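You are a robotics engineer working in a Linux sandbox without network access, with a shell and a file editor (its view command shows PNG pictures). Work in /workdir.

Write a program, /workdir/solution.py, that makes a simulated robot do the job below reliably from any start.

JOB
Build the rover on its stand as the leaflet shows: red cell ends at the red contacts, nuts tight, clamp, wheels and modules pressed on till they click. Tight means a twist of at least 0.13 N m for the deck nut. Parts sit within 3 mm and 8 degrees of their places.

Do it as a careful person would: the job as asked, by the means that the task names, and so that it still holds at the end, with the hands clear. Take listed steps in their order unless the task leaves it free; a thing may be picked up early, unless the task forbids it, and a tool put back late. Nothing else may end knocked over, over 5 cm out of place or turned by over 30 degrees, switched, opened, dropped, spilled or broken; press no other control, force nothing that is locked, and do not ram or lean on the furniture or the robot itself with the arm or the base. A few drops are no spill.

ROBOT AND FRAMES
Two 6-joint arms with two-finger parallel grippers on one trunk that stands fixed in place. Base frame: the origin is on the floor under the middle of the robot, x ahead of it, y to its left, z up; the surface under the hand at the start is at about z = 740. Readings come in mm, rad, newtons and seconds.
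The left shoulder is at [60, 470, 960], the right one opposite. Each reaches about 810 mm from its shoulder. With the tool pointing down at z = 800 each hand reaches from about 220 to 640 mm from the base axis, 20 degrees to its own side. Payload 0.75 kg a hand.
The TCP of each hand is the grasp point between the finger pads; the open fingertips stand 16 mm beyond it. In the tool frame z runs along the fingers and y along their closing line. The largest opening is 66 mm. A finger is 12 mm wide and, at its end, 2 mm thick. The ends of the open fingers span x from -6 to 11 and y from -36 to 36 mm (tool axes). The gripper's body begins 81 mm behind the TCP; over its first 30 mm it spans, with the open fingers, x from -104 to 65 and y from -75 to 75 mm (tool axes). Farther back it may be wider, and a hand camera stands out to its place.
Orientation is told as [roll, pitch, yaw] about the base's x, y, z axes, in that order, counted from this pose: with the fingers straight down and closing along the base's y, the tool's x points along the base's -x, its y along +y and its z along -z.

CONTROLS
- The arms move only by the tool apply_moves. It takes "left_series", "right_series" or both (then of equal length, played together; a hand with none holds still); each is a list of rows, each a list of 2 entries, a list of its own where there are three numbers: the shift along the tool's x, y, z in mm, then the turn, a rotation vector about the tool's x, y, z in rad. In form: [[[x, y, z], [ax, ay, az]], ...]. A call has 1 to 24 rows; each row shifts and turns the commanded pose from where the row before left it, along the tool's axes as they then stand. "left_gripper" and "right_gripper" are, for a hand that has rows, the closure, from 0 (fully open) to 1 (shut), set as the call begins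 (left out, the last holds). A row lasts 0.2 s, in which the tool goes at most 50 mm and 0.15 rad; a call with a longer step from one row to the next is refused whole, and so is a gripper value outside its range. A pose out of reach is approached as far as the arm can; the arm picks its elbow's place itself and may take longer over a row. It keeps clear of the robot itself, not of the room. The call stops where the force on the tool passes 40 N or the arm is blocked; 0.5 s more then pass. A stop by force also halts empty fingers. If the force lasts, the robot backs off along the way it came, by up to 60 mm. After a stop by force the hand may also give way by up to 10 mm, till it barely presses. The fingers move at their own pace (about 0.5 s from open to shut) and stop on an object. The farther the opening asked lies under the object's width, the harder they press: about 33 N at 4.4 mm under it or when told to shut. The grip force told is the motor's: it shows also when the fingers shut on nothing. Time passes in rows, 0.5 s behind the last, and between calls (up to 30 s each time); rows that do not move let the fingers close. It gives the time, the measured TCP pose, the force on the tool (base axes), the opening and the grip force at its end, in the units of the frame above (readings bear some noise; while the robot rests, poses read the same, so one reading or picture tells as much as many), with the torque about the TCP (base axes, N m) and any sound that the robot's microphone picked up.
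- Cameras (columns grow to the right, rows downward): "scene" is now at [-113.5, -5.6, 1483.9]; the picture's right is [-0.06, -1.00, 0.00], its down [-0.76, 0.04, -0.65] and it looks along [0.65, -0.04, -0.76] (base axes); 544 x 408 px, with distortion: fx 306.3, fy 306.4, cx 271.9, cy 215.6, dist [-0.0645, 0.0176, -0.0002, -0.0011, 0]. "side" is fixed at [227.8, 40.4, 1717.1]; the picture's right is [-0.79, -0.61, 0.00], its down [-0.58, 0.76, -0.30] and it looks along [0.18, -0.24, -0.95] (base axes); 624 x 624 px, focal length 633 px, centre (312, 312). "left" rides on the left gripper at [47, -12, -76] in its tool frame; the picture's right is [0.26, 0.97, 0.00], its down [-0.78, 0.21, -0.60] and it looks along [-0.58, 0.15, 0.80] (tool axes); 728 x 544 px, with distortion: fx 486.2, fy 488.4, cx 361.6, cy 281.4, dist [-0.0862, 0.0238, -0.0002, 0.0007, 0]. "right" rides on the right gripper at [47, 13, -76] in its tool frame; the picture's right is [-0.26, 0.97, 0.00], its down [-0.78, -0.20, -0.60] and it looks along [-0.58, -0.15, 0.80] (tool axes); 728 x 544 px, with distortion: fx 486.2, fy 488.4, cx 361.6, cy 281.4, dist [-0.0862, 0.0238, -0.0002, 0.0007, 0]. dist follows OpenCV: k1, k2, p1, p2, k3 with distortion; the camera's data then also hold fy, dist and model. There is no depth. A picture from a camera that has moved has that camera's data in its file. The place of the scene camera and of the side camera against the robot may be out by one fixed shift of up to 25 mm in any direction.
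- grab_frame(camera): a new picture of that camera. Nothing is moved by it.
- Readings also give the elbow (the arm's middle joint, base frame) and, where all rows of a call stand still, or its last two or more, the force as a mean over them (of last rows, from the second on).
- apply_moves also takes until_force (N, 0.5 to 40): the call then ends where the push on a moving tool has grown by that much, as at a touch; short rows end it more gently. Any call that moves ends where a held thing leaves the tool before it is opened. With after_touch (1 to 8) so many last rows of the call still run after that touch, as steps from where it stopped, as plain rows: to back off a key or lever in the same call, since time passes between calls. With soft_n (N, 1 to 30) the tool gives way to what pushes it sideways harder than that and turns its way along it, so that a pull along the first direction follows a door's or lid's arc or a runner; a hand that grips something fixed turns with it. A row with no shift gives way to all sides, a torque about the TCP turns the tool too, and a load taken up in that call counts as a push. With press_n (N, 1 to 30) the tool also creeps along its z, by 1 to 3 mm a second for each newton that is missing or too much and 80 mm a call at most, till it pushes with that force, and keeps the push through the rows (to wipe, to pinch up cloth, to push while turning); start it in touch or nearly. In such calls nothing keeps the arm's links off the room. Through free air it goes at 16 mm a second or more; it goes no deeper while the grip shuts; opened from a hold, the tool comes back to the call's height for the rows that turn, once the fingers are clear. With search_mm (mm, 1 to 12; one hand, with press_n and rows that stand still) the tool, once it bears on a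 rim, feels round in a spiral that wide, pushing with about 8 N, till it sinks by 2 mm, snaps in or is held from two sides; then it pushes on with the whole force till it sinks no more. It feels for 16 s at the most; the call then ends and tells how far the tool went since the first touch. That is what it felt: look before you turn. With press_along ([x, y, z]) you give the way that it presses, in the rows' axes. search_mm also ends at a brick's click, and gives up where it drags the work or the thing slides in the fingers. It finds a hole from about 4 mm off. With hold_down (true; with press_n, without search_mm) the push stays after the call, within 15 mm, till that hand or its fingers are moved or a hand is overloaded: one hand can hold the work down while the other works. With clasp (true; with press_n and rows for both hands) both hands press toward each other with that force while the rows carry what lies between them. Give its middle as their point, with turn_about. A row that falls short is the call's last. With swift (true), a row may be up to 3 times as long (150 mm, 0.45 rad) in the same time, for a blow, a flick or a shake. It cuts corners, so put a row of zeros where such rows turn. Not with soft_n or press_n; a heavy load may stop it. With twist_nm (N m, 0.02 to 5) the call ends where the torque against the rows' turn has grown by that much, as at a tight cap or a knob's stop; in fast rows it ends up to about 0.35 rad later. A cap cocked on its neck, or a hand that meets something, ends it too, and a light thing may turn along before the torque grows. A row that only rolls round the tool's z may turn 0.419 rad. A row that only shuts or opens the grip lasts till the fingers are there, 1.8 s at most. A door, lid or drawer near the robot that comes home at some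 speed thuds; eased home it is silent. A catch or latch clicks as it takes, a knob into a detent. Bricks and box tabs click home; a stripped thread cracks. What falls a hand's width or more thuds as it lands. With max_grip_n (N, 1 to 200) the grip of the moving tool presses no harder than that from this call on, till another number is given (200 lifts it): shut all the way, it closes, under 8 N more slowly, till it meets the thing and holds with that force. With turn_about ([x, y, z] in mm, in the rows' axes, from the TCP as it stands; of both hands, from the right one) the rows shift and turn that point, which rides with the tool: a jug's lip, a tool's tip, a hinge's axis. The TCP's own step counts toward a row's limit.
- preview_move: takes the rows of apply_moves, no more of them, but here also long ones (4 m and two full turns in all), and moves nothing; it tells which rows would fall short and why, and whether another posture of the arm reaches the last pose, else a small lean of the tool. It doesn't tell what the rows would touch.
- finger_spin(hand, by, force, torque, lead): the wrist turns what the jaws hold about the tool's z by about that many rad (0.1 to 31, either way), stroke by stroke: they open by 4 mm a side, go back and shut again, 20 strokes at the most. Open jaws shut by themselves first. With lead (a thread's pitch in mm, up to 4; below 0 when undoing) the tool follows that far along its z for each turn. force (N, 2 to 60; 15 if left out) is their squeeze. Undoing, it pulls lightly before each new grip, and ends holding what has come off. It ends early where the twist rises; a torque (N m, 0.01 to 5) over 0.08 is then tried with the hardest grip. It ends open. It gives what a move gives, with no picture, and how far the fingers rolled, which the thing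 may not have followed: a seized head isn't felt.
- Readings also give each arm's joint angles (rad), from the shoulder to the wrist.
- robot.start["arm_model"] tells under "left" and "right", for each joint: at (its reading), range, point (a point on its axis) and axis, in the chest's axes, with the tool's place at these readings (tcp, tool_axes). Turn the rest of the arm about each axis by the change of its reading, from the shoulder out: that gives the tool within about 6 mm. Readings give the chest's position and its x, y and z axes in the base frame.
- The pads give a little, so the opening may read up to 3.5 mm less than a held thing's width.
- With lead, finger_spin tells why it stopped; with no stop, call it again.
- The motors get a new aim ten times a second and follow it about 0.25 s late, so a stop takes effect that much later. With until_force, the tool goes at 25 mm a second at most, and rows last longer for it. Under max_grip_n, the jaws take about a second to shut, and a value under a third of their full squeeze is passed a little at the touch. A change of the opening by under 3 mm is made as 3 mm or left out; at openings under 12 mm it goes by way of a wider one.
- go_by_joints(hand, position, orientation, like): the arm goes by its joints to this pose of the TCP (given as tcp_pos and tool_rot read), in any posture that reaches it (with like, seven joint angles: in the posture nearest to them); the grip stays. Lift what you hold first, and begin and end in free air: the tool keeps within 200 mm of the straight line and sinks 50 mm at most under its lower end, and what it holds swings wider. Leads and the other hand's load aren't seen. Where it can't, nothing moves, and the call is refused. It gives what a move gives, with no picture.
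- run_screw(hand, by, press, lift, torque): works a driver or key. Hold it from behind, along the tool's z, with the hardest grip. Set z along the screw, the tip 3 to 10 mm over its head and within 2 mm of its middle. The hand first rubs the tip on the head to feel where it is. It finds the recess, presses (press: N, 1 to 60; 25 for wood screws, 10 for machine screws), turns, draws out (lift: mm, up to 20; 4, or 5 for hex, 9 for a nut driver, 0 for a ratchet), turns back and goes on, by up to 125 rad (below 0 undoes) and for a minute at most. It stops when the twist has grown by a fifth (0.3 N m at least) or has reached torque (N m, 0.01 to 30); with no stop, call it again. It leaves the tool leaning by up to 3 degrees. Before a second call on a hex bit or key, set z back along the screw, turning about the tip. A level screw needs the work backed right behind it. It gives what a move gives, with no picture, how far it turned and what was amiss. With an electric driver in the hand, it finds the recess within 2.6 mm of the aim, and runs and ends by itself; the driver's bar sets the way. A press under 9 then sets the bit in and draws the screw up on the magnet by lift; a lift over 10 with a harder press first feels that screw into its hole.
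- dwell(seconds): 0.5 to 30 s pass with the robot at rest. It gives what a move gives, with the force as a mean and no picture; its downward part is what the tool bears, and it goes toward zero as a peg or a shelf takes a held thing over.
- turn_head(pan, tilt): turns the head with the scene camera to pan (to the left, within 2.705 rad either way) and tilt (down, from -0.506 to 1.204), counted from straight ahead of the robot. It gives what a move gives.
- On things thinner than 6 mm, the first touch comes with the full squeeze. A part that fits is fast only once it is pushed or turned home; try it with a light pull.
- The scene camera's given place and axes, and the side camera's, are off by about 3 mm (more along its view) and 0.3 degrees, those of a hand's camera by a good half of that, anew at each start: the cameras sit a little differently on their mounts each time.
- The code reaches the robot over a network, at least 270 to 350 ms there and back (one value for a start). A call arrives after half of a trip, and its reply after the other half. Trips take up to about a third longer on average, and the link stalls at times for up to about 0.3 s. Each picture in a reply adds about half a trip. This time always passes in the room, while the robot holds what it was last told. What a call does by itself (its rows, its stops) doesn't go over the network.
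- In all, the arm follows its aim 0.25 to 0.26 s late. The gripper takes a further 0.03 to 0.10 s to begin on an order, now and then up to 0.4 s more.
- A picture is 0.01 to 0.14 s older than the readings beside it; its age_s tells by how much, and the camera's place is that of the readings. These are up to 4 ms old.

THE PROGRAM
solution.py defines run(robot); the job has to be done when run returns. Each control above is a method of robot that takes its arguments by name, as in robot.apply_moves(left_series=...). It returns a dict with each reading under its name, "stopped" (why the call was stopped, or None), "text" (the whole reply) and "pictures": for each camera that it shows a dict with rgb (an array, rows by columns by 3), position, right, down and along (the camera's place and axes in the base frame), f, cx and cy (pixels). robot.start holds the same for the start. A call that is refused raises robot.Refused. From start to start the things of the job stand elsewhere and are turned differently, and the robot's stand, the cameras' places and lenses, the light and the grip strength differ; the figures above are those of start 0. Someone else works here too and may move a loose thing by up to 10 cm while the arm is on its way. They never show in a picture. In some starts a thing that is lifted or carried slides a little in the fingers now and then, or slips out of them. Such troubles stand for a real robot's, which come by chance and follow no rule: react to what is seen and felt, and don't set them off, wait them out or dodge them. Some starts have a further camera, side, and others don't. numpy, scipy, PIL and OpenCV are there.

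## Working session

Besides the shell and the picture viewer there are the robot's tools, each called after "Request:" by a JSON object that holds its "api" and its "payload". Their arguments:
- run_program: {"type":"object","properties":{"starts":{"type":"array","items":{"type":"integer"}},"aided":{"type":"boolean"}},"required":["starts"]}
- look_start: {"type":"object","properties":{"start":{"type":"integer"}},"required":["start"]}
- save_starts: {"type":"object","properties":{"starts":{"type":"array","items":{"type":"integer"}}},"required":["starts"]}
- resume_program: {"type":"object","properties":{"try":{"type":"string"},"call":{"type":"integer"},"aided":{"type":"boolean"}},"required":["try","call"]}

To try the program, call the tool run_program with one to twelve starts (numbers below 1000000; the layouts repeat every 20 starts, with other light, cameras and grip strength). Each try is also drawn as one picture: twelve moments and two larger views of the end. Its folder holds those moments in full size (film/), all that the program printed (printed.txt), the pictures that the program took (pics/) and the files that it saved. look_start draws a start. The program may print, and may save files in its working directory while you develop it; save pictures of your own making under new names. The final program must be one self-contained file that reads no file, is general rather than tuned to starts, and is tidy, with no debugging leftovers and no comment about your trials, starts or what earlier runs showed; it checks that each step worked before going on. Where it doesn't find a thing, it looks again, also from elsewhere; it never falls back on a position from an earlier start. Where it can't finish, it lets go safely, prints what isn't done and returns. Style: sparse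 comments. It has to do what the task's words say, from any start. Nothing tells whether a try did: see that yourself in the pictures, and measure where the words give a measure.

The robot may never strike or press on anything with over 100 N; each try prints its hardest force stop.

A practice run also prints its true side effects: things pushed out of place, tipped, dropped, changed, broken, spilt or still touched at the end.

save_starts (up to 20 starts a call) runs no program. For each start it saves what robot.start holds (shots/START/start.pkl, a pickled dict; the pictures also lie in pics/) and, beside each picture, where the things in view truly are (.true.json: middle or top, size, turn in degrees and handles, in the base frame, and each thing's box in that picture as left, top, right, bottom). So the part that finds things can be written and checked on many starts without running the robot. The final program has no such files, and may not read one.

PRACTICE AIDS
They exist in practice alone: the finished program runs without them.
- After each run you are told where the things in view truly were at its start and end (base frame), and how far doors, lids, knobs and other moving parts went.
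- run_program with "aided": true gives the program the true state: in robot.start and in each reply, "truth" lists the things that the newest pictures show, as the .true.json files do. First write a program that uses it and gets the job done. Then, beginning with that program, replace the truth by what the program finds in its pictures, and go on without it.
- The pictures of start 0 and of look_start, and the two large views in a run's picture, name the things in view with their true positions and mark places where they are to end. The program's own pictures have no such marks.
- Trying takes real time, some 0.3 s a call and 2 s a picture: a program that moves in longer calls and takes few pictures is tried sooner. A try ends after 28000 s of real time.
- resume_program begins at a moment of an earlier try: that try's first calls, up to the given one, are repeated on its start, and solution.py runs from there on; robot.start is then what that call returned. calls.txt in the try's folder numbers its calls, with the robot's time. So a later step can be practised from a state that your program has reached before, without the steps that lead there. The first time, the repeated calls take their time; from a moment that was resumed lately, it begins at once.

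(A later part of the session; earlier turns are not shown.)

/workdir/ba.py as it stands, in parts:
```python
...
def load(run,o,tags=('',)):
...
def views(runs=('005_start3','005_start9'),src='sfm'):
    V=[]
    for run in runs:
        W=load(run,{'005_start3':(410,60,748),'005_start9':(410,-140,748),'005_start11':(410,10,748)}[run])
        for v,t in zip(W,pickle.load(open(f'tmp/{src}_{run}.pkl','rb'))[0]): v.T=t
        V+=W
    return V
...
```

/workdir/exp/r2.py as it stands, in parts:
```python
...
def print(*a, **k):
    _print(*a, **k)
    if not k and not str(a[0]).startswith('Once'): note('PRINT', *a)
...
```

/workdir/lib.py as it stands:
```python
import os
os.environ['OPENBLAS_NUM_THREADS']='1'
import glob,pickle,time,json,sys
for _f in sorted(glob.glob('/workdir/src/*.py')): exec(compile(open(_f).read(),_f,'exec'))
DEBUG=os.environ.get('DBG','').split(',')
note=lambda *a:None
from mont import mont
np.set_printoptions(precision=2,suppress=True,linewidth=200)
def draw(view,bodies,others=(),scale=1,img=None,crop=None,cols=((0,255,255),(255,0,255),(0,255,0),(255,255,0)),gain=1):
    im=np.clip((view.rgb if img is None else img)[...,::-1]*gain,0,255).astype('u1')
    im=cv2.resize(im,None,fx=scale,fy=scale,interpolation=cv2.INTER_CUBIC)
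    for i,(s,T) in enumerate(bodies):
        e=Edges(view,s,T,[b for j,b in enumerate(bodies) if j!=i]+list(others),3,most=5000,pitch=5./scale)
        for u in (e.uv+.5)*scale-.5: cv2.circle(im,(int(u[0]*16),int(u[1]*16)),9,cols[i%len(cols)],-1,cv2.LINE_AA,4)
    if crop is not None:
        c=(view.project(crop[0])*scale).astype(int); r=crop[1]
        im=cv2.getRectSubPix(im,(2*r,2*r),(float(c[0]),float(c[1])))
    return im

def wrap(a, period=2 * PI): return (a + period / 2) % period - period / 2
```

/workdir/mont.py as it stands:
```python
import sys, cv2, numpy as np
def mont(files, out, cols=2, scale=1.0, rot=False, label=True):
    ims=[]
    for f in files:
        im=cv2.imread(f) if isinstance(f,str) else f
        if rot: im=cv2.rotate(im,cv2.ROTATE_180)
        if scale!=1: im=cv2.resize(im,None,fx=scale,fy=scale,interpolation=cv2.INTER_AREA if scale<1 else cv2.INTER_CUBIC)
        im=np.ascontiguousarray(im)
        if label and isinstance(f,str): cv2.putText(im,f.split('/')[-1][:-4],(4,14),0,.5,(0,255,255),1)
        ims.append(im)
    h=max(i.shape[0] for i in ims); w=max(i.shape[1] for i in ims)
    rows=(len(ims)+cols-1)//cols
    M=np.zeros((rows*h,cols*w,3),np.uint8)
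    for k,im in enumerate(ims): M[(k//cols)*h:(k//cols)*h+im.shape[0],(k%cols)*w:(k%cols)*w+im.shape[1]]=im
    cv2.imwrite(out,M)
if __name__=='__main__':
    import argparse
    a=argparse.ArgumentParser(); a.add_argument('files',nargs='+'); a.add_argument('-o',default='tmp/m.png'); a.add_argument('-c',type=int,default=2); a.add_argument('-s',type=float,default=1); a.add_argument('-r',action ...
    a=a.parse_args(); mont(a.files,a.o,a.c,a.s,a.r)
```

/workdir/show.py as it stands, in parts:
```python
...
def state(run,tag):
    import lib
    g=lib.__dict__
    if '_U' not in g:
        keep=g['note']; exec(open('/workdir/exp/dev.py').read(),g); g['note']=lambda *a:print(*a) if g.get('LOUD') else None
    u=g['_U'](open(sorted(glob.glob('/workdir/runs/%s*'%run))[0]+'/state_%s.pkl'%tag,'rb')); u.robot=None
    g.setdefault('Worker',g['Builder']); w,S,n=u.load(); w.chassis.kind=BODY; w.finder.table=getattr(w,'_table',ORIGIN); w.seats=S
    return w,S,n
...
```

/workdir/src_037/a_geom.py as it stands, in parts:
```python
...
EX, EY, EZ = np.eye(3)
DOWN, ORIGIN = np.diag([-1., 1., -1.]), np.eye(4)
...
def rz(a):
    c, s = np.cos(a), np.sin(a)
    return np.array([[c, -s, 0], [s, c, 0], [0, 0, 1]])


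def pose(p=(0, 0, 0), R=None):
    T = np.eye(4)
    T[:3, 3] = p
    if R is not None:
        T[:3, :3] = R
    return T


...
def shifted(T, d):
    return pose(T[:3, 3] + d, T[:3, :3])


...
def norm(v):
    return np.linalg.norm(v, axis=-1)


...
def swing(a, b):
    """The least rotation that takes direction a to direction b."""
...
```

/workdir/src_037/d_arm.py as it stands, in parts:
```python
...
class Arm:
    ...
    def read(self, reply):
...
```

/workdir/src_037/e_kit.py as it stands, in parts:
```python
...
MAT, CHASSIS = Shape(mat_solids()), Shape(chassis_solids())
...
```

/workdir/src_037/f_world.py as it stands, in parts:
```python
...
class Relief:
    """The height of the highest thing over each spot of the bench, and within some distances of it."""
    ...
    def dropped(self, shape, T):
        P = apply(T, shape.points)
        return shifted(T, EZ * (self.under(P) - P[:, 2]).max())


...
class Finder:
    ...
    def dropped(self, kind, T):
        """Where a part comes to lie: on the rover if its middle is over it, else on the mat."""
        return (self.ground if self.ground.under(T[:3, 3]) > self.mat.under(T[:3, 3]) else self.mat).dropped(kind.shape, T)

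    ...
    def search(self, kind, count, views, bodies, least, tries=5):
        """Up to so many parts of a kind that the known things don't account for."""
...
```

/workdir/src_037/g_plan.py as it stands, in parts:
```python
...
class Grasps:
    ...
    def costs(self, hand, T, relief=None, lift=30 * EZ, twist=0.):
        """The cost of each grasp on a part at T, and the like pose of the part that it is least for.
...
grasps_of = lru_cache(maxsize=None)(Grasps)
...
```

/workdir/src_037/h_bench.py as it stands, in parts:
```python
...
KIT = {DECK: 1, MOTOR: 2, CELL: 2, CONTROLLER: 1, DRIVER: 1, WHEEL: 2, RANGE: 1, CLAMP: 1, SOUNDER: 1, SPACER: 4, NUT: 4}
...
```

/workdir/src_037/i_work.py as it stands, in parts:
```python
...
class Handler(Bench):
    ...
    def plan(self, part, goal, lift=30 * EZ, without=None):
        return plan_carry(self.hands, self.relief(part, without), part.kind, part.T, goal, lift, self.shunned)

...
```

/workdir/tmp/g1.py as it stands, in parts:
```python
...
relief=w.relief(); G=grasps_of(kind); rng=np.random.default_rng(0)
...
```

```bash
cd /workdir && cat > tmp/b1.py <<'E'
from show import *
for run in ['037_start500','037_start503','037_start514','037_start518','037_start530']:
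    print(run)
    for tag in ['s',1,4,7,11,12,13,14,15,19]:
        try: w,S,n=state(run,tag)
        except Exception as e: continue
        print(' %2s'%tag,*['%s off %s mult %s'%(h.arm.name[0],(h.arm.band[:6]*1e3).round().astype(int),h.arm.band[6:].round(1)) for h in w.hands])
E
./py tmp/b1.py; cat src/f_world.py | sed -n 1,110p
```

```text
037_start500
  s l off [0 0 0 0 0 0] mult [1. 1. 1. 1. 1. 1.] r off [0 0 0 0 0 0] mult [1. 1. 1. 1. 1. 1.]
  1 l off [0 0 0 0 0 0] mult [1. 1. 1. 1. 1. 1.] r off [ 0  3  0  0 -1 -2] mult [0.7 0.8 0.8 0.7 1.  0.9]
  4 l off [ 1  2  3 -5 -5  5] mult [1.  0.9 1.1 1.1 1.  1. ] r off [0 0 0 0 0 0] mult [0.7 0.8 0.7 0.6 0.7 0.8]
  7 l off [ 1  4 -3 -2  1  0] mult [1.2 0.9 1.  1.1 1.  1. ] r off [ 0 -3  6  0 -7  0] mult [0.9 0.8 1.  0.7 0.9 0.9]
 11 l off [ 1  3 -6  6  9 -9] mult [1.2 0.7 1.  1.1 0.9 1. ] r off [0 0 0 0 0 0] mult [0.9 0.7 1.  0.8 0.9 0.6]
 12 l off [0 0 0 0 0 0] mult [1.2 0.7 1.  1.1 0.9 1. ] r off [0 0 0 0 0 0] mult [0.8 0.7 0.9 0.8 1.  0.8]
 13 l off [0 0 0 0 0 0] mult [1.2 0.7 1.  1.1 0.9 1. ] r off [0 0 0 0 0 0] mult [1.2 0.7 0.6 0.7 0.9 0.9]
 14 l off [0 0 0 0 0 0] mult [1.2 0.7 1.  1.1 0.9 1. ] r off [0 0 0 0 0 0] mult [1.1 1.  1.  0.7 1.  0.9]
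 15 l off [0 0 0 0 0 0] mult [1.2 0.7 1.  1.1 0.9 1. ] r off [0 0 0 0 0 0] mult [1.  1.  1.  0.8 1.1 1.1]
 19 l off [-1 -1 -2  3  1 -1] mult [1.2 0.7 0.9 1.  0.9 1. ] r off [ 2  3 -2 -2 -2  0] mult [1.2 0.9 0.7 0.5 1.  0.9]
037_start503
  s l off [0 0 0 0 0 0] mult [1. 1. 1. 1. 1. 1.] r off [0 0 0 0 0 0] mult [1. 1. 1. 1. 1. 1.]
  1 l off [-2  2  2 -2 -1 -5] mult [0.9 1.  0.9 1.  0.7 1. ] r off [0 0 0 0 0 0] mult [0.7 0.9 0.9 0.6 1.  0.6]
  4 l off [ 1  3 -1  0  1  0] mult [0.9 0.9 0.8 1.1 0.9 0.9] r off [0 0 0 0 0 0] mult [1.  0.8 0.9 0.9 1.  0.9]
  7 l off [0 0 0 0 0 0] mult [1.2 0.9 0.7 1.1 0.7 0.9] r off [ 0  1 -2 -2  2  2] mult [1.1 0.8 0.8 0.9 0.8 0.7]
 11 l off [ 2  1 -2 -2  3  1] mult [1.2 0.8 0.7 1.1 0.7 0.9] r off [-1  0  0  4  2 -1] mult [1.1 0.7 0.8 0.7 0.8 0.6]
 12 l off [0 0 0 0 0 0] mult [1.2 0.8 0.6 1.  1.1 0.7] r off [ 1  3 -6 -1  6  0] mult [1.2 0.7 0.8 0.7 0.7 0.5]
 13 l off [0 0 0 0 0 0] mult [1.2 0.8 0.5 1.1 0.7 0.9] r off [ 1  3 -6 -1  6  0] mult [1.2 0.7 0.8 0.7 0.7 0.5]
 14 l off [0 0 0 0 0 0] mult [1.2 0.9 0.5 1.1 0.7 0.9] r off [0 0 0 0 0 0] mult [1.1 0.7 0.8 0.7 0.8 0.5]
 15 l off [0 0 0 0 0 0] mult [1.3 0.9 0.7 1.1 0.9 0.9] r off [0 0 0 0 0 0] mult [1.  0.7 0.8 0.6 0.8 0.5]
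 19 l off [ 1  1  2 -3 -2  2] mult [1.5 0.9 0.7 0.8 0.9 0.8] r off [0 0 0 0 0 0] mult [1.  0.7 1.  0.8 0.7 0.7]
037_start514
  s l off [0 0 0 0 0 0] mult [1. 1. 1. 1. 1. 1.] r off [0 0 0 0 0 0] mult [1. 1. 1. 1. 1. 1.]
  1 l off [ 0  6 -7 -3  5 -2] mult [1.1 0.8 0.9 0.8 0.7 1. ] r off [0 0 0 0 0 0] mult [1.  0.9 0.9 0.9 1.4 1.2]
  4 l off [ 2  1 -1 -1  4  9] mult [1.  0.8 0.7 0.9 0.7 0.6] r off [0 0 0 0 0 0] mult [1.  0.7 0.9 1.1 1.4 1. ]
  7 l off [ 1  0 -1 -5  2 -2] mult [1.  0.8 0.8 0.8 0.7 0.7] r off [-2 -2  4  2 -5 -7] mult [1.2 0.7 1.1 0.7 1.4 0.8]
 11 l off [ 0  1 -1  0  1  1] mult [1.  0.7 0.9 0.4 1.2 0.5] r off [0 0 0 0 0 0] mult [1.1 0.5 0.8 0.8 0.7 0.7]
 12 l off [0 0 0 0 0 0] mult [1.1 0.8 0.8 0.8 1.  0.5] r off [0 0 0 0 0 0] mult [1.  0.5 0.8 0.8 0.7 0.8]
 13 l off [0 0 0 0 0 0] mult [1.2 0.7 0.6 1.1 1.  1. ] r off [0 0 0 0 0 0] mult [1.  0.5 0.8 0.8 0.7 0.8]
 14 l off [0 0 0 0 0 0] mult [1.2 0.9 0.5 1.1 0.8 1. ] r off [ 0 -3  0 -1  0  1] mult [1.  0.6 0.7 0.7 0.7 0.6]
 15 l off [0 0 0 0 0 0] mult [1.1 0.9 0.8 1.1 1.  0.9] r off [  1   2 -12   2  10  -1] mult [1.1 0.6 0.7 0.7 0.6 0.6]
 19 l off [ 0 -1  2  2  0 -3] mult [1.  0.8 0.9 1.1 0.8 0.8] r off [-1  0 -3 -1  1 -2] mult [1.  0.6 0.8 0.8 0.8 0.5]
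037_start518
  s l off [0 0 0 0 0 0] mult [1. 1. 1. 1. 1. 1.] r off [0 0 0 0 0 0] mult [1. 1. 1. 1. 1. 1.]
  1 l off [ 0  1  1 -5  3  0] mult [1.  0.8 0.8 0.8 0.8 0.7] r off [0 0 0 0 0 0] mult [1.  0.8 0.9 1.1 0.8 1. ]
  4 l off [ 1  1  4  0 -2  2] mult [1.  0.7 0.9 0.9 0.8 0.7] r off [0 0 0 0 0 0] mult [1.2 0.8 1.  0.8 0.8 0.8]
  7 l off [0 0 0 0 0 0] mult [1.  0.7 0.8 0.9 0.8 0.7] r off [-2 -1  2  3 -3  0] mult [1.2 0.7 1.1 0.8 0.8 0.8]
 11 l off [  2   5 -12  -2  12   3] mult [1.1 0.7 1.1 0.7 0.7 0.6] r off [0 0 0 0 0 0] mult [1.2 0.7 0.9 0.9 0.9 0.8]
 12 l off [  2   5 -12  -2  12   3] mult [1.1 0.7 1.1 0.7 0.7 0.6] r off [0 0 0 0 0 0] mult [0.9 0.5 0.6 1.1 1.  0.7]
 13 l off [0 0 0 0 0 0] mult [1.2 0.7 0.4 1.  0.9 0.8] r off [0 0 0 0 0 0] mult [1.  0.8 0.6 1.1 0.7 0.7]
 14 l off [0 0 0 0 0 0] mult [1.2 0.7 0.4 1.  0.9 0.8] r off [0 0 0 0 0 0] mult [1.  0.8 0.7 1.1 0.8 0.7]
 15 l off [0 0 0 0 0 0] mult [1.3 0.8 0.6 1.  0.8 0.8] r off [0 0 0 0 0 0] mult [1.  0.8 0.9 1.1 0.9 0.7]
 19 l off [0 0 0 0 0 0] mult [1.3 0.7 0.8 0.6 0.9 0.8] r off [-2  0 -3  1  2 -7] mult [0.9 0.7 1.  1.1 0.9 0.7]
037_start530
  s l off [0 0 0 0 0 0] mult [1. 1. 1. 1. 1. 1.] r off [0 0 0 0 0 0] mult [1. 1. 1. 1. 1. 1.]
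  1 l off [ 0  6 -4  0 -1  1] mult [1.2 1.  1.  1.6 0.8 1.1] r off [0 0 0 0 0 0] mult [1.2 0.9 0.9 1.  1.1 1. ]
  4 l off [ 2  5 -3 -4  5  5] mult [1.2 0.9 1.  1.6 0.8 1.1] r off [0 0 0 0 0 0] mult [1.3 0.8 0.6 1.3 0.9 0.7]
  7 l off [ 0  0  4 -3 -1  0] mult [1.1 0.8 0.8 1.6 0.9 1. ] r off [ 2  0  5 -7 -5  2] mult [1.3 0.8 0.8 1.4 0.8 0.6]
 11 l off [-1  2  0  0  0  3] mult [1.1 0.8 1.  1.4 0.8 1.1] r off [ 1 -1  2  6 -2 -5] mult [1.2 0.7 0.8 1.2 0.9 0.6]
 12 l off [-1  2  0  0  0  3] mult [1.1 0.8 1.  1.4 0.8 1.1] r off [0 0 0 0 0 0] mult [1.2 0.8 0.8 1.2 0.9 0.7]
 13 l off [0 0 0 0 0 0] mult [1.1 0.8 0.9 1.4 0.7 1.1] r off [0 0 0 0 0 0] mult [1.3 0.7 0.8 1.  0.8 0.6]
 14 l off [0 0 0 0 0 0] mult [1.1 0.8 0.9 1.4 0.7 1.1] r off [0 0 0 0 0 0] mult [1.3 0.8 0.9 1.1 1.  0.7]
 15 l off [0 0 0 0 0 0] mult [1.2 0.9 0.9 1.4 0.7 1.2] r off [0 0 0 0 0 0] mult [1.4 0.8 0.9 0.8 0.8 0.7]
 19 l off [ 0 -4  7 -1 -5 -4] mult [1.2 0.8 0.7 1.4 0.7 1.2] r off [ 1 -1 -1 -2  0  4] mult [1.4 0.7 0.7 0.9 0.8 0.7]


# ---------------------------------------------------------------- what is known of the bench

FINGER_HULLS = ([(x, y, 19.5) for x in (-3, 7.5) for y in (0, 2)] + [(x, y, -45) for x in (-17, 19.5) for y in (3, 32)],
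                [(x, y, z) for x, z in ((18, -31), (41.5, -64), (-20, -62), (-15, -31)) for y in (3, 40)])


class Hand:
    """An arm as it truly stands in the station's frame.

    A Kalman filter learns from the arm's pictures where its base stands, how its camera is mounted, and how its
    joints differ from their readings: by an offset, by the load and by the angle. The rest is a passing error.
    Where the fingers meet is learnt from the parts that they hold.
    """
    BASE, PASSING, MOUNT, OFFSET, LOAD, GAIN = range(6)
    MIDDLE = np.array([0, .8, 1, 0, 1.3, 0])
    REST = spread(.15, .0008)

    def __init__(self, arm, picture, base):
        self.arm, self.side, self.base = arm, arm.side, base
        self.told_mount = inv(arm.tool(arm.q)) @ View(picture).T
        self.errors, self.seen_at, self.meetings, self.centre = np.zeros((6, 6)), arm.q, [0.], ORIGIN
        self.cov = block_diag(spread([15, 15, 6], [.008, .008, .03]), self.REST, spread([1.2, 1.2, 1.8], .003),
                              spread(.02, .045), spread(.002, .002), spread(.002, .002))
        self.load = self.grip = self.first_grip = self.pinch = self.anchor = None
        self.idle = arm.joints(pose([270, 440 * arm.side, 1030], DOWN))[0]

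    def bend(self, q):
        e = self.errors
        return e[self.OFFSET] + e[self.LOAD] * self.arm.weight_torque(q) + e[self.GAIN] * (q - self.MIDDLE)

    def tool(self, q=None):
        q = self.arm.q if q is None else q
        return self.base @ self.arm.tool(q + self.bend(q)) @ step(self.errors[self.PASSING]) @ self.centre

    @property
    def mount(self):
        return inv(self.centre) @ self.told_mount @ step(self.errors[self.MOUNT])

    def joints(self, T):
        ideal = self.arm.joints(inv(self.base) @ T @ inv(step(self.errors[self.PASSING]) @ self.centre))[0]
        return ideal - self.bend(ideal - self.bend(ideal))

    def recentre(self, aside):
        self.meetings.append(self.centre[1, 3] + aside)
        self.centre = pose(np.median(self.meetings) * EY)

    @property
    def shoulder(self):
        return apply(self.base, self.arm.shoulder)

    @property
    def held(self):
        return self.tool() @ self.grip

    def view(self, picture):
        view = View(picture)
        q = self.arm.q = self.arm.joints(view.T @ inv(self.told_mount))[0]
        keep = np.exp(-np.abs(q - self.seen_at) @ LEVER / 150)
        fade = np.repeat([1, keep, 1, 1, 1, 1], 6)
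        self.errors[self.PASSING] *= keep
        self.cov *= np.outer(fade, fade)
        self.cov[6:12, 6:12] += (1.1 - keep ** 2) * self.REST
        view.T, self.seen_at = self.tool() @ self.mount, q
        for hull, side in itertools.product(FINGER_HULLS, BOTH):
            P = (np.array(hull) + [0, self.arm.width / 2, 0]) * [1, side, 1]
            P = (P[:, None, None] + (P[:, None] - P[:, None, None]) * np.linspace(0, 1, 8)[:, None]).reshape(-1, 3)
            outline_ = cv2.convexHull(np.clip(view.pixel(apply(inv(self.mount), P)), -9000, 9000).astype(np.int32))
            cv2.fillConvexPoly(view.free, outline_, 0)
            cv2.polylines(view.free, [outline_], True, 0, 14)
        return view

    def effects(self):
        """How each error moves the station as the camera sees it."""
        q, tool = self.arm.q, self.tool()
        J = adjoint(self.base) @ self.arm.jacobian(q + self.bend(q), np.zeros(3))
        return -np.hstack([np.eye(6), adjoint(tool), adjoint(tool @ self.mount), J,
                           J * self.arm.weight_torque(q), J * (q - self.MIDDLE)])

    def doubt(self):
        H = self.effects()
        return H @ self.cov @ H.T

    def learn(self, view, station, info):
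        H, S = self.effects(), self.doubt()
        gain, camera = self.cov @ H.T @ np.linalg.inv(S), inv(station) @ view.T
        self.cov -= gain @ (S - np.linalg.inv(np.linalg.inv(S) + info)) @ gain.T
        for _ in range(3):
            self.errors += (gain @ change(np.eye(4), self.tool() @ self.mount @ inv(camera))).reshape(6, 6)
            self.base, self.errors[self.BASE] = step(self.errors[self.BASE]) @ self.base, 0
        view.T = self.tool() @ self.mount

    def drift(self):
        """The level motion of the table against the station since the anchor (joint angles, camera pose) was set."""
        now, then = self.tool(self.anchor[0]) @ self.mount, self.anchor[1]
        turn = rz(heading((now @ inv(then))[:, 0]))
        return pose((now[:3, 3] - turn @ then[:3, 3]) * [1, 1, 0], turn)

    def unsettle(self, shift):
        """Allows for the station having slid."""
        self.cov[:6, :6] += sliding(shift, 200)


@lru_cache(maxsize=60)
def heights(shape, placed):
    """Lowest corner and cells of a placed shape's height map, at 1 mm."""
    T = np.frombuffer(placed).reshape(4, 4)
    P, scene = apply(T, shape.hull), Scene([(shape, T)])
    low = np.maximum(np.floor(P[:, :2].min(0)), Relief.CORNER).astype(int)
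```

```bash
cd /workdir
ls tmp/*.py | tail -30 | tr '\n' ' '; ls -t tmp/*.py | head -8; cat src/e_kit.py | sed -n 1,60p
```

```text
tmp/o2.py tmp/p1.py tmp/plans.py tmp/q1.py tmp/q2.py tmp/q3.py tmp/q4.py tmp/q5.py tmp/q6.py tmp/reach.py tmp/seated.py tmp/sfm.py tmp/snd.py tmp/sv.py tmp/t1.py tmp/t2.py tmp/t3.py tmp/t4.py tmp/t5.py tmp/v1.py tmp/v2.py tmp/v3.py tmp/v4.py tmp/v9.py tmp/w1.py tmp/w2.py tmp/w3.py tmp/x.py tmp/y.py tmp/yb.py tmp/b1.py
tmp/v9.py
tmp/f1.py
tmp/g2.py
tmp/g1.py
tmp/c1.py
tmp/e53.py
tmp/lint.py
# ---------------------------------------------------------------- the kit

GREY, GREEN, BLUE, RED, BLACK = (147, 149, 152), (83, 121, 102), (58, 88, 140), (188, 64, 60), (40, 40, 42)
WHITE, GOLD, STEEL, CREAM = (215, 213, 208), (200, 165, 80), (215, 215, 210), (222, 220, 212)
YELLOW, ORANGE, BRASS, PURPLE = (222, 182, 55), (225, 150, 58), (200, 165, 90), (85, 60, 130)
BOARD, NAVY, SLATE, DARK, CHIP = (55, 110, 77), (25, 45, 55), (45, 75, 115), (52, 50, 51), (60, 61, 65)
THREADED = (90, 90, 85)
BOTH = (-1, 1)
TABLE_Z, FLOOR_Z, STUD_TOP, MAT_X, MAT_Y = -8., 24.1, 67.2, (-135.4, 133.4), 350.
STUDS = [(73.05, -34.), (73.05, 34.), (-73.05, -44.), (-73.05, 44.)]
CELL_SEATS = {-21.: -1, -57.: 1}
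HOLDER = (19., -308.4)


def around(middle, half):
    return middle - half, middle + half


def disc(at, z, radius, colour):
    return rod(at, around(z, .04), radius, colour)


def socket(x, y, height, wall=2.):
    long_x = (x[0] - wall, x[1] + wall)
    return sum([box(long_x, (v, v + s * wall), (0, height), DARK) + box((u, u + s * wall), y, (0, height), DARK)
                for u, v, s in zip(x, y, BOTH)], [])


def stud(at, base):
    return (rod(at, (53.7 - base, 65.3 - base), 2.45, THREADED) + rod(at, (65.3 - base, 67.15 - base), 1.5, THREADED)
            + disc(at, STUD_TOP - base, 1.5, WHITE))


def mat_solids():
    s = plate(MAT_X, around(0, MAT_Y), (TABLE_Z, 0), 10, GREY) + outline((-132.4, 130.1), around(0, 346.4), GOLD)
    fields = [(85.8, 112.1, -220.1, -110.5), (72.9, 109.3, -330.3, -294.7), (-4.3, 64.1, -267.3, -201.6),
              (.9, 33.2, -336.5, -280.7), (-114.4, -32, -277.3, -193.4), (47, 123.2, 111.2, 189.2),
              (-120.4, -82.1, 258.5, 322.2), (-120.4, -82.1, 195.5, 235.2)]
    for side in BOTH:
        fields += [(-51.2, 21.2, *around(side * 146.2, 26)), (-115.2, -62.9, *around(side * 142.1, 19.9))]
        for way in BOTH:
            s += box(around(-89 + way * 19.1, 2.4), around(side * 142.2, 11), (0, 4), DARK)
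            s += rod((30.1 + way * 21, -234.3 + side * 19), (0, 14), 2.2, (110, 110, 105))
            for x in (65.2, 105.2):
                s += box(around(x + way * 10.9, 2.3), around(150.2 + side * 24, 4), (0, 5.8), DARK)
    s += sum([box(around(x, 4), around(275, 39.5), (0, 12.2), DARK) for x in (-28.5, 70)], [])
    s += socket(around(HOLDER[0], 5), around(HOLDER[1], 11), 7, 3)
    return s + sum([outline(f[:2], f[2:], WHITE) for f in fields], [])


def chassis_solids():
    z = FLOOR_Z
    s = plate((-83, 83), (-55, 55), (20.1, z), 8.4, BLUE) + plate((38.05, 50.05), (-18, 18), (z, 45.3), 2, BLUE)
    for x in (1., 69.1):
        s += rod((x, 0), (z, 29), 2.6, STEEL) + disc((x, 0), z, 4.1, BLACK)
    for at in STUDS:
        s += rod(at, (z, 53.7), 2.35, BLUE) + stud(at, 0)
    for g in BOTH:
        s += box((-5.4, -2.5), (g * 26.5, g * 53.7), (z, 32.4), BLUE)
        s += box((58.5, 61.5), (g * 26.5, g * 53.7), (z, 32.4), BLUE)
```

```bash
cd /workdir && cat src/e_kit.py | sed -n 60,175p; sed -n 110,175p src/f_world.py
```

```text
        s += box((58.5, 61.5), (g * 26.5, g * 53.7), (z, 32.4), BLUE)
        s += box((-2.5, 58.5), (g * 26.5, g * 29.6), (z, 37), BLUE)
        s += box((-2.5, 58.5), (g * 50.4, g * 53.7), (z, 29.2), BLUE)
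        s += rod((44.05, g * 12), (45.3, 52.5), 2.4, BLUE)
        for x, red in CELL_SEATS.items():
            s += box(around(x, 12), (g * 33.1, g * 36.2), (z, 38.9), RED if g == red else BLACK)
            for way in BOTH:
                s += box(around(x + way * 10.9, 1.3), (g * 19, g * 29), (z, 34.4), BLUE)
    return s


def deck_solids():
    s = plate((-83, 83), (-55, 55), (-2, 0), 8, BOARD) + box(around(45, 3.6), around(-42.2, 3.6), (0, 1), CHIP)
    s += rod((-1, 0), (0, 22.1), 7.8, NAVY) + disc((-1, 0), 22.1, 7, WHITE)
    s += rod((-9, -34), (0, 4.9), 10, DARK) + disc((-9, -34), 4.9, 7.4, BOARD)
    for x, y, half_x, half_y, height in ((54.5, 0, 2.9, 21.4, 4.3), (31.5, 0, 2.9, 25.4, 4.3), (1.5, 33, 2.9, 9.4, 4.3),
                                         (-19.5, 33, 2.9, 13.4, 4.3), (-61, 0, 4.4, 10.4, 5.8)):
        s += socket(around(x, half_x), around(y, half_y), height)
    return s + sum([disc(at, 0, 3.1, DARK) for at in STUDS], [])


def module_solids(half_x, half_y, rows, long_row, short_row, colour):
    return (plate(around(0, half_x), around(0, half_y), (-1.5, 0), 1.5, colour)
            + box(around(-rows, 2.5), around(0, long_row), (-13.5, -1.5), DARK)
            + box(around(rows, 2.5), around(0, short_row), (-13.5, -1.5), DARK))


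class Kind:
    """A sort of part. A round one has its axis along z.

    rests: the part's directions that can point up when it lies on the table; the usual ones first.
    pinches: middle, closing direction and width of each way to hold it; the weak ones only serve to carry it.
    flips: turns that leave it as it was.
    """

    def __init__(self, name, shape, colour, rests, pinches, flips=(), round_=False, weak=()):
        self.name, self.shape, self.colour, self.round = name, shape, colour, round_
        self.rests = [unit(np.array(r, float)) for r in rests]
        self.pinches, self.firm, self.flips = [*pinches, *weak], len(pinches), [np.eye(3), *flips]
        self.size, self.girth = norm(shape.hull).max(), np.median(np.ptp(shape.hull, axis=0))

    def alike(self, T, spins=24):
        """The poses that put the part just where T does."""
        turns = [np.eye(3)]
        if self.round:
            level = heading(T[2, :2]) if norm(T[2, :2]) > .02 else -heading(T[:2, 0]) * np.sign(T[2, 2])
            turns = [rz(level + a) for a in np.arange(spins) * 2 * PI / spins]
        return np.array([T @ pose(R=R @ F) for R in turns for F in self.flips])

    def nearest(self, T, like):
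        """The pose alike to T that is turned least from another."""
        poses = [T @ pose(R=F) for F in self.flips]
        if self.round:
            poses = [pose(P[:3, 3], swing(like[:3, 2], P[:3, 2]) @ like[:3, :3]) for P in poses]
        return max(poses, key=lambda P: np.trace(P[:3, :3].T @ like[:3, :3]))

    def levelled(self, T):
        """The pose turned the least so that the part can rest in it."""
        rest = max([F @ r for r in self.rests for F in self.flips], key=lambda r: r @ T[2, :3])
        if self.round and abs(rest[2]) < .99:
            rest = rz(heading(T[2, :2])) @ rest
        return pose(T[:3, 3], swing(T[:3, :3] @ rest, EZ) @ T[:3, :3])

    def off(self, T, goal):
        """Distance and angle between two poses of the part."""
        d = change(self.nearest(goal, T), T)
        return norm(d[:3]), norm(d[3:])


MAT, CHASSIS = Shape(mat_solids()), Shape(chassis_solids())
STATION = Shape(mat_solids() + chassis_solids())
TABLE = Shape(box((-203, 600), (-900, 900), (-38, TABLE_Z), GREEN))
BENCH = Shape(mat_solids() + chassis_solids(), box((-200, 165), (-430, 430), (-20, TABLE_Z), GREEN))
STAND = Shape(box((-42, 77), (-45, 45), (0, 20), BLACK))
SURROUNDS = Shape([(BOX, np.array([165., 0, TABLE_Z]) + ry(.3) @ [80, 0, 170], ry(.3), np.array([80., 250, 170]), WHITE)]
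                  + box((168, 330), (255, 600), (TABLE_Z, 45), DARK) + box((200, 330), (-600, -255), (TABLE_Z, 45), DARK))

BODY = Kind('chassis', CHASSIS, BLUE, [EZ], [((*at, 33), EX, 4.7) for at in STUDS[2:]])
MOTOR = Kind('motor', Shape(box((-26, 14), (-10, 10), (-11, 11), YELLOW) + rod((0, 0), (-17.3, -8), 4.9, YELLOW, 'y')
                            + rod((0, 0), (-27.8, -16), 3, WHITE, 'y'),
                            rod((0, 0), (-42.3, -26), 9.9, STEEL, 'x') + rod((0, 0), (-46.2, -42.3), 9.9, DARK, 'x'), 1.2),
             YELLOW, [EZ, -EZ, -EY], [((x, 0, z), EY, 20) for x in (-12, -2) for z in (-7.5, -5, 0, 5, 7.5)]
             + [((-18, 0, 0), EZ, 22)])
WHEEL = Kind('wheel', Shape(rod((0, 0), (-8, 8), 25.9, DARK) + disc((0, 0), 8, 20, CREAM) + disc((0, 0), -8, 20, CREAM)
                            + disc((0, 0), 8.05, 4, GREY) + disc((0, 0), -8.05, 7, (235, 130, 85)), bevel=1.5),
             DARK, [EX, EZ, -EZ], [((0, 0, 0), EY, 51.5)], round_=True)
CELL = Kind('cell', Shape(rod((0, 0), (-32.3, 21), 9, ORANGE) + rod((0, 0), (21, 32.3), 9, RED)
                          + disc((0, 0), 32.3, 4.2, STEEL) + disc((0, 0), -32.3, 6.9, STEEL)),
            ORANGE, [EX, EZ, -EZ], [((0, 0, z), EY, 18) for z in (0, -8, 8)], round_=True)
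CLAMP = Kind('clamp', Shape(plate((-7.05, 7.05), (-49.1, 49.1), (-5, 5), 3.4, CREAM)
                            + sum([disc((0, 12 * s), 5 * t, 2.9, DARK) for s in BOTH for t in BOTH], [])),
             CREAM, [EZ, EX], [((0, y, 0), EX, 14.1) for y in (0, -14, 14)] + [((0, 0, 0), EZ, 10)],
             [rx(PI), ry(PI), rz(PI)], weak=[((0, 34 * s, 0), EX, 14.1) for s in BOTH])
SPACER = Kind('spacer', Shape(rod((0, 0), (-17, 17), 6.5, BRASS)
                              + sum([disc((0, 0), 17 * s, 3.3, (45, 30, 8)) for s in BOTH], [])),
              BRASS, [EZ, EX], [((0, 0, z), EY, 13) for z in (4, 10)], [rx(PI)], True)
NUT = Kind('nut', Shape(rod((0, 0), (-4.1, 4.1), 10.9, DARK) + rod((0, 0), (-8, -4.1), 6.8, BRASS)
                        + sum([disc((0, 0), z, 2.8, (42, 32, 12)) for z in (-8, 4.1)], []), bevel=1.),
           DARK, [EZ, -EZ, EX], [((0, 0, z), EY, 21.8) for z in (0, 2)], round_=True, weak=[((0, 0, -2.4), EY, 21.8)])
DECK = Kind('deck', Shape(deck_solids()), BOARD, [EZ], [((-1, 0, 13), rz(a)[:, 0], 15.8) for a in np.arange(12) * PI / 12])
CONTROLLER = Kind('controller', Shape(
    module_solids(14, 26, 11.5, 25, 21, PURPLE) + box((-3.7, 3.7), (17, 25), (0, 3.2), STEEL)
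    + box((-6.4, 6.4), (-24, -14.2), (0, 2.5), STEEL) + box(around(0, 4.4), around(2, 4.4), (0, 1), CHIP, PI / 4)),
    PURPLE, [EZ, -EZ, EX, -EX], [((0, 0, -3.5), EX, 28), ((0, 0, -1), EY, 52)])
DRIVER = Kind('driver', Shape(module_solids(13, 14, 10.5, 13, 9, RED) + box((-6.4, 6.4), (-2.5, 10.5), (0, 8.3), DARK)
                              + rod((0, -9), (0, 7), 2.9, WHITE)),
              RED, [EZ, EX, -EX, EY, -EY, -EZ], [((0, 0, -3.5), EX, 26), ((0, 0, -1), EY, 28)])
SOUNDER = Kind('sounder', Shape(rod((0, 0), (-6, 6), 11, CREAM) + rod((0, 0), (-11.5, -5), 6.9, DARK)
                                + disc((0, 0), 6, 6, GOLD) + disc((0, 0), 6.05, 1.8, DARK), bevel=1.),
               CREAM, [EZ, EX, -EZ], [((0, 0, 0), EY, 22)], round_=True)
RANGE = Kind('range sensor', Shape(turned(plate((-11, 11), (-22.5, 22.5), (-1.6, 0), 1.8, SLATE), ry(PI / 2))
                                   + box((-7.4, .6), (-10, 10), (-25, -11), DARK)
                                   + sum([rod((13 * s, 0), (-11, -1.6), 8, STEEL, 'x') for s in BOTH], [])),
             SLATE, [EX, -EX, EZ], [((-.8, 0, 2), EY, 45)])
    low = np.maximum(np.floor(P[:, :2].min(0)), Relief.CORNER).astype(int)
    size = np.maximum(np.minimum(np.ceil(P[:, :2].max(0)) + 1, Relief.CORNER + Relief.SIZE).astype(int) - low, 1)
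    cells, eye = np.c_[np.indices(size).reshape(2, -1).T + low, np.zeros(size.prod())], np.array([0, 0, 1e6])
    z = []
    for chunk in np.array_split(unit(cells - eye), 1 + len(cells) // 8000):
        reach, which, _ = scene.cast(eye, chunk)
        z.append(np.where(which >= 0, eye[2] + reach * chunk[:, 2], TABLE_Z))
    return low - Relief.CORNER, np.concatenate(z).reshape(size).astype(np.float32)


class Relief:
    """The height of the highest thing over each spot of the bench, and within some distances of it."""
    CORNER, SIZE = np.array([-380, -600]), np.array([720, 1200])
    WIDENED = (0, 1, 3, 6, 11, 17)

    def __init__(self, bodies):
        z = np.full(self.SIZE, TABLE_Z, np.float32)
        for shape, T in bodies:
            (i, j), patch = heights(shape, T.tobytes())
            window = z[i:i + patch.shape[0], j:j + patch.shape[1]]
            np.maximum(window, patch[:window.shape[0], :window.shape[1]], out=window)
        layers = [z]
        for r in np.diff(self.WIDENED):
            layers.append(cv2.dilate(layers[-1], (norm(np.indices((2 * r + 1,) * 2).T - r) < r + .3).astype(np.uint8)))
        self.layers = np.array(layers)

    def under(self, P, layer=0):
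        i, j = (np.clip((P[..., k] - self.CORNER[k] + .5).astype(int), 0, self.SIZE[k] - 1) for k in (0, 1))
        return self.layers[layer, i, j]

    def dropped(self, shape, T):
        P = apply(T, shape.points)
        return shifted(T, EZ * (self.under(P) - P[:, 2]).max())


class Part:
    def __init__(self, kind, T, views=()):
        self.kind, self.T, self.views = kind, T, list(views)
        self.merit = self.weight = 0.
        self.seat = None

    @property
    def body(self):
        return self.kind.shape, self.T


def world_spread(T, shift, turn):
    """Covariance, in a pose's own axes, of shifts and turns along the station's axes."""
    A = adjoint(pose(R=T[:3, :3].T))
    return A @ spread(shift, turn) @ A.T


class Finder:
    """Finds loose parts in pictures: by colour, then by colour patterns, then by edges."""
    CELL, LEAST, FAINT = 4, .2, .09

    def __init__(self):
        self.table, self.depth = ORIGIN, 150
        self.mat, self.ground = Relief([(MAT, ORIGIN)]), Relief([(STATION, ORIGIN)])

    @property
    def fixed(self):
        return [(MAT, ORIGIN), (TABLE, self.table), (STAND, ORIGIN)]

    def dropped(self, kind, T):
        """Where a part comes to lie: on the rover if its middle is over it, else on the mat."""
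```

```bash
cd /workdir && cat tmp/g1.py; cat > tmp/g3.py <<'E'
from show import *
import lib
run,tag,name=sys.argv[1:4]
w,S,n=state(run,tag)
kind={k.name:k for k in KIT}[name]
seat=[s for s in S if s.kind is kind and not s.done][0]
part=[p for p in w.parts if p.kind is kind and not p.seat][0]
print('shoulders',[h.shoulder for h in w.hands])
bases=[h.base.copy() for h in w.hands]
rng=np.random.default_rng(0)
cases=[]
for x in (100,114,128,150):
  for y in (-14,40,-75):
    r=kind.rests[rng.integers(len(kind.rests))]; cases.append((x,y,r,rz(rng.uniform(0,6.28))@swing(r,EZ)))
for d in [(0,0),(30,0),(60,0),(90,0),(0,60),(0,-60),(40,60),(40,-60)]:
    out=''
    for h,b in zip(w.hands,bases): h.base=shifted(b,np.array([*d,0.]))
    w.finder.table=pose([*d,0])
    for x,y,r,R in cases:
        part.T=Relief([(MAT,ORIGIN)]).dropped(kind.shape,pose([x,y,0],R))
        g=grasps_of(kind); c=min((g.costs(h,part.T,w.relief(part))[0]+g.cost).min() for h in w.hands)
        out+=' %5.1f'%c
    print(d,out)
print([ (x,y,tuple(r.astype(int))) for x,y,r,R in cases])
E
time ./py tmp/g3.py 036_start411 12 nut
```

```text
from show import *
run,tag,kname=sys.argv[1:4]
w,S,n=state(run,tag); kind=KINDS[kname]
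w.parts=[p for p in w.parts if p.seat]
relief=w.relief(); G=grasps_of(kind); rng=np.random.default_rng(0)
print(run,[h.shoulder for h in w.hands])
xs=np.arange(160,-186,-15); ys=np.arange(150,-151,-15)
t=time.time()
for x in xs:
    row=''
    for rests in ([EZ],[EX]):
        for y in ys:
            T=w.finder.mat.dropped(kind.shape,pose([x,y,0],rz(rng.uniform(0,6.3))@swing(rests[0],EZ)))
            P=apply(T,kind.shape.points)
            if (relief.under(P)>P[:,2].min()+1).any(): row+='#'; continue
            c=min(G.costs(h,T,relief)[0].min() for h in w.hands)
            row+='X' if c==np.inf else '.' if c<3 else str(min(9,int(c/2)))
        row+='   '
    print('%4d'%x,row)
print(time.time()-t)
shoulders [array([-345.87,  460.42,  213.78]), array([-348.98, -478.83,  211.9 ])]
(0, 0)    inf   inf   2.8   inf   inf   1.7   inf   1.7   2.5   inf   inf   2.6
(30, 0)    inf   inf   0.7   inf   4.9   1.0   inf   1.2   1.0   inf   2.0   1.6
(60, 0)    inf   5.0   0.4   6.8   2.9   0.9   2.5   0.7   0.9   4.4   1.3   0.5
(90, 0)    inf   2.4   0.2   1.8   1.3   0.8   1.9   0.3   0.8   1.9   1.3   0.2
(0, 60)    inf   inf   1.7   inf   inf   1.7   inf   4.1   1.2   inf   inf   1.2
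(0, -60)    inf   inf   3.5   inf   3.9   2.8   inf   0.8   3.0   inf   inf   inf
(40, 60)    inf   inf   0.2   5.0   4.0   0.8   2.1   2.6   0.8   inf   1.8   0.2
(40, -60)    inf   4.1   0.9   4.7   1.7   1.8   2.3   0.2   1.6   inf   1.5   3.2
[(100, -14, (np.int64(1), np.int64(0), np.int64(0))), (100, 40, (np.int64(0), np.int64(0), np.int64(-1))), (100, -75, (np.int64(0), np.int64(0), np.int64(1))), (114, -14, (np.int64(0), np.int64(0), np.int64(1))), (114, 40, (np.int64(0), np.int64(0), np.int64(-1))), (114, -75, (np.int64(0), np.int64(0), np.int64(-1))), (128, -14, (np.int64(0), np.int64(0), np.int64(-1))), (128, 40, (np.int64(1), np.int64(0), np.int64(0))), (128, -75, (np.int64(0), np.int64(0), np.int64(-1))), (150, -14, (np.int64(1), np.int64(0), np.int64(0))), (150, 40, (np.int64(1), np.int64(0), np.int64(0))), (150, -75, (np.int64(0), np.int64(0), np.int64(1)))]
real	0m8.617s
user	0m8.320s
sys	0m0.152s
```

```bash
cd /workdir && cat > tmp/s9.py <<'E'
import glob,re
for d in sorted(glob.glob('/workdir/runs/03[0-7]_*')):
    try: L=open(d+'/out.txt').read().splitlines()
    except: continue
    for i,l in enumerate(L):
        if '>>' in l and 'held thing' in l:
            c=int(l.split()[0]); plan=[x for x in L[:i] if x.split()[1:2]==['plan']]
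            grip=[x for x in L[:i] if x.split()[1:2]==['width']]
            print(d[-12:].replace('_start',' '),c,re.search(r'row \d+',l).group(),'thud' in l,plan[-1].split()[2] if plan else '', 'calls since grip',c-int(grip[-1].split()[0]) if grip else '', '| prev:',' '.join(L[i-1].split()[1:3]))
E
python3 tmp/s9.py
```

```text
030 102 641 row 6 False spacer calls since grip 2 | prev: width 11.2
030 102 659 row 1 False spacer calls since grip 2 | prev: width 11.2
030 103 261 row 6 False cell calls since grip 1 | prev: width 16.8
030 104 485 row 6 False deck calls since grip 2 | prev: width 14.8
030 104 736 row 22 False nut calls since grip 189 | prev: gauge 107
030 115 1095 row 8 False nut calls since grip 117 | prev: gauge 107
030 115 1152 row 8 False nut calls since grip 174 | prev: gauge 107
030 115 1178 row 8 False nut calls since grip 200 | prev: gauge 107
030 115 1189 row 8 False nut calls since grip 211 | prev: gauge 107
030 115 1203 row 8 False nut calls since grip 225 | prev: gauge 107
034 201 1232 row 4 False controller calls since grip 19 | prev: seated True
034 202 491 row 23 True cell calls since grip 2 | prev: width 17.0
034 210 1428 row 1 False range calls since grip 107 | prev: push 0
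034 218 1642 row 1 False range calls since grip 101 | prev: push 0
034 219 319 row 5 False spacer calls since grip 2 | prev: width 11.4
035 300 300 row 6 False cell calls since grip 1 | prev: width 16.8
035 300 482 row 7 False spacer calls since grip 2 | prev: width 11.2
035 304 1574 row 1 False range calls since grip 5 | prev: load 202
036 402 263 row 5 False cell calls since grip 2 | prev: width 16.6
036 402 401 row 5 False spacer calls since grip 2 | prev: width 11.8
036 402 1105 row 7 False nut calls since grip 2 | prev: width 20.7
036 407 1190 row 2 False driver calls since grip 23 | prev: seated True
036 409 1427 row 11 False range calls since grip 2 | prev: width 43.9
036 411 298 row 5 False cell calls since grip 2 | prev: width 17.0
036 411 393 row 5 False spacer calls since grip 1 | prev: width 11.8
036 412 222 row 5 False wheel calls since grip 2 | prev: width 50.5
036 415 320 row 5 False spacer calls since grip 2 | prev: width 11.7
036 415 985 row 6 False nut calls since grip 2 | prev: width 20.7
037 503 1176 row 5 False driver calls since grip 2 | prev: width 25.1
037 505 467 row 5 False spacer calls since grip 2 | prev: width 11.5
037 506 472 row 1 False spacer calls since grip 2 | prev: width 11.5
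037 518 685 row 5 False spacer calls since grip 2 | prev: width 11.2
```

```bash
cd /workdir && cat > tmp/s10.py <<'E'
from lib import *
import re
for d in sorted(glob.glob('/workdir/runs/03[4-7]_*')):
    recs=[]
    with open(d+'/views.log','rb') as f:
        while True:
            try: recs.append(pickle.load(f))
            except EOFError: break
    L=open(d+'/out.txt').read().splitlines()
    for i,l in enumerate(L):
        m=re.search('TROUBLE the (.*) (was not where|lay otherwise|was not caught)',l)
        if not m: continue
        c=int(l.split()[0]); name=m.group(1)
        prev=[int(x.split()[0]) for x in L[:i] if x.split()[1:2] in (['plan'],['TROUBLE'])][-1]
        if 'TROUBLE' in [x for x in L[:i] if x.split()[1:2] in (['plan'],['TROUBLE'])][-1]: continue
        a=[r for r in recs if r['call']>prev][0]; b=[r for r in recs if r['call']>c][0]
        A=[T[:3,3] for n,T,s in a['parts'] if n==name and not s]; B=[T[:3,3] for n,T,s in b['parts'] if n==name and not s]
        gone=[p for p in A if not any(norm(p-q)<4 for q in B)]; new=[p for p in B if not any(norm(p-q)<4 for q in A)]
        if gone and new and norm(gone[0]-new[0])>12: print(d[-3:],c,name,m.group(2),gone[0].round(),'->',new[0].round(),round(norm(gone[0]-new[0])))
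E
./py tmp/s10.py
```

```text
217 1195 driver was not where [-91. 205.  14.] -> [-24. 153.  14.] 85
219 1512 nut was not where [-73.  44.  67.] -> [-73.  69.   9.] 63
300 128 clamp was not where [109. -92.   5.] -> [  78. -152.    5.] 68
306 99 motor lay otherwise [  1. 140.  11.] -> [-5. 97. 14.] 44
307 544 nut was not where [ -31. -238.    8.] -> [125. -18.   8.] 270Traceback (most recent call last):
  File "/workdir/tmp/s10.py", line 16, in <module>
    a=[r for r in recs if r['call']>prev][0]; b=[r for r in recs if r['call']>c][0]
                                                ~~~~~~~~~~~~~~~~~~~~~~~~~~~~~~~~^^^
IndexError: list index out of range
```

```bash
cd /workdir && sed -i "s/a=\[r for r in recs if r\['call'\]>prev\]\[0\]; b=\[r for r in recs if r\['call'\]>c\]\[0\]/a=([r for r in recs if r['call']>prev] or recs)[0]; b=([r for r in recs if r['call']>c] or recs[-1:])[0]/; s/03\[4-7\]_/03[0-7]_/" tmp/s10.py && ./py tmp/s10.py; grep -c "Once" runs/038*/printed.txt; cat runs/038_start60*/printed.txt runs/038_start610/printed.txt | sort | uniq -c
```

```text
106 1108 nut was not where [ -49. -261.    8.] -> [  -1. -196.    8.] 81
108 834 nut was not where [-125. -312.    9.] -> [ -54. -272.    9.] 81
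113 1343 sounder was not where [ 129. -391.    3.] -> [  80. -427.    3.] 61
114 922 nut was not where [ -97. -260.    9.] -> [-65. -56.  71.] 216
106 866 nut was not where [ -49. -261.    8.] -> [  -0. -196.    8.] 81
217 1195 driver was not where [-91. 205.  14.] -> [-24. 153.  14.] 85
219 1512 nut was not where [-73.  44.  67.] -> [-73.  69.   9.] 63
300 128 clamp was not where [109. -92.   5.] -> [  78. -152.    5.] 68
306 99 motor lay otherwise [  1. 140.  11.] -> [-5. 97. 14.] 44
307 544 nut was not where [ -31. -238.    8.] -> [125. -18.   8.] 270
314 611 deck was not where [ 22. 275.  14.] -> [ 1. -3. 65.] 283
315 1029 nut was not where [-108. -273.   10.] -> [ -47. -303.    8.] 68
401 145 clamp was not where [  82. -127.    5.] -> [ 95. -65.   5.] 63
412 789 nut was not where [ -97. -210.    9.] -> [ -83. -261.    9.] 53
416 553 nut was not where [ -49. -210.    9.] -> [  43. -183.    9.] 96
503 121 clamp lay otherwise [130. -43.   5.] -> [114. -91.   8.] 50
503 124 clamp lay otherwise [114. -91.   8.] -> [ 103. -133.    5.] 44
506 305 cell was not where [-41. 111.   9.] -> [ -4. 153.   9.] 56
506 308 cell lay otherwise [ -4. 153.   9.] -> [ 16. 164.   9.] 23
513 294 motor lay otherwise [  -7. -144.   15.] -> [   5. -140.   11.] 13
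530 73 controller was not where [-164.  275.    6.] -> [-177.  226.    6.] 51
runs/038_start600/printed.txt:1
runs/038_start601/printed.txt:6
runs/038_start602/printed.txt:1
runs/038_start603/printed.txt:1
runs/038_start604/printed.txt:2
runs/038_start605/printed.txt:0
runs/038_start606/printed.txt:0
runs/038_start607/printed.txt:3
runs/038_start608/printed.txt:3
runs/038_start609/printed.txt:1
runs/038_start610/printed.txt:1
runs/038_start611/printed.txt:14
      1 Once more: no room round the controller.
      1 Once more: stopped in row 1 (left hand): the held thing left the tool; the commanded pose is now the measured one.
      1 Once more: stopped in row 4 (left hand): the held thing left the tool; the commanded pose is now the measured one.
      1 Once more: stopped in row 5 (right hand): the held thing left the tool; the commanded pose is now the measured one.
      1 Once more: stopped in row 6 (left hand): the held thing left the tool; the commanded pose is now the measured one.
      1 Once more: the clamp lay otherwise.
      1 Once more: the clamp was not where it should be.
      2 Once more: the deck was not where it should be.
      3 Once more: the motor was not where it should be.
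      1 Once more: the nut was not where it should be.
      2 Once more: the range sensor lay otherwise.
      1 Once more: the spacer lay otherwise.
      3 Once more: the spacer was not where it should be.
     11 The rover is built.
```

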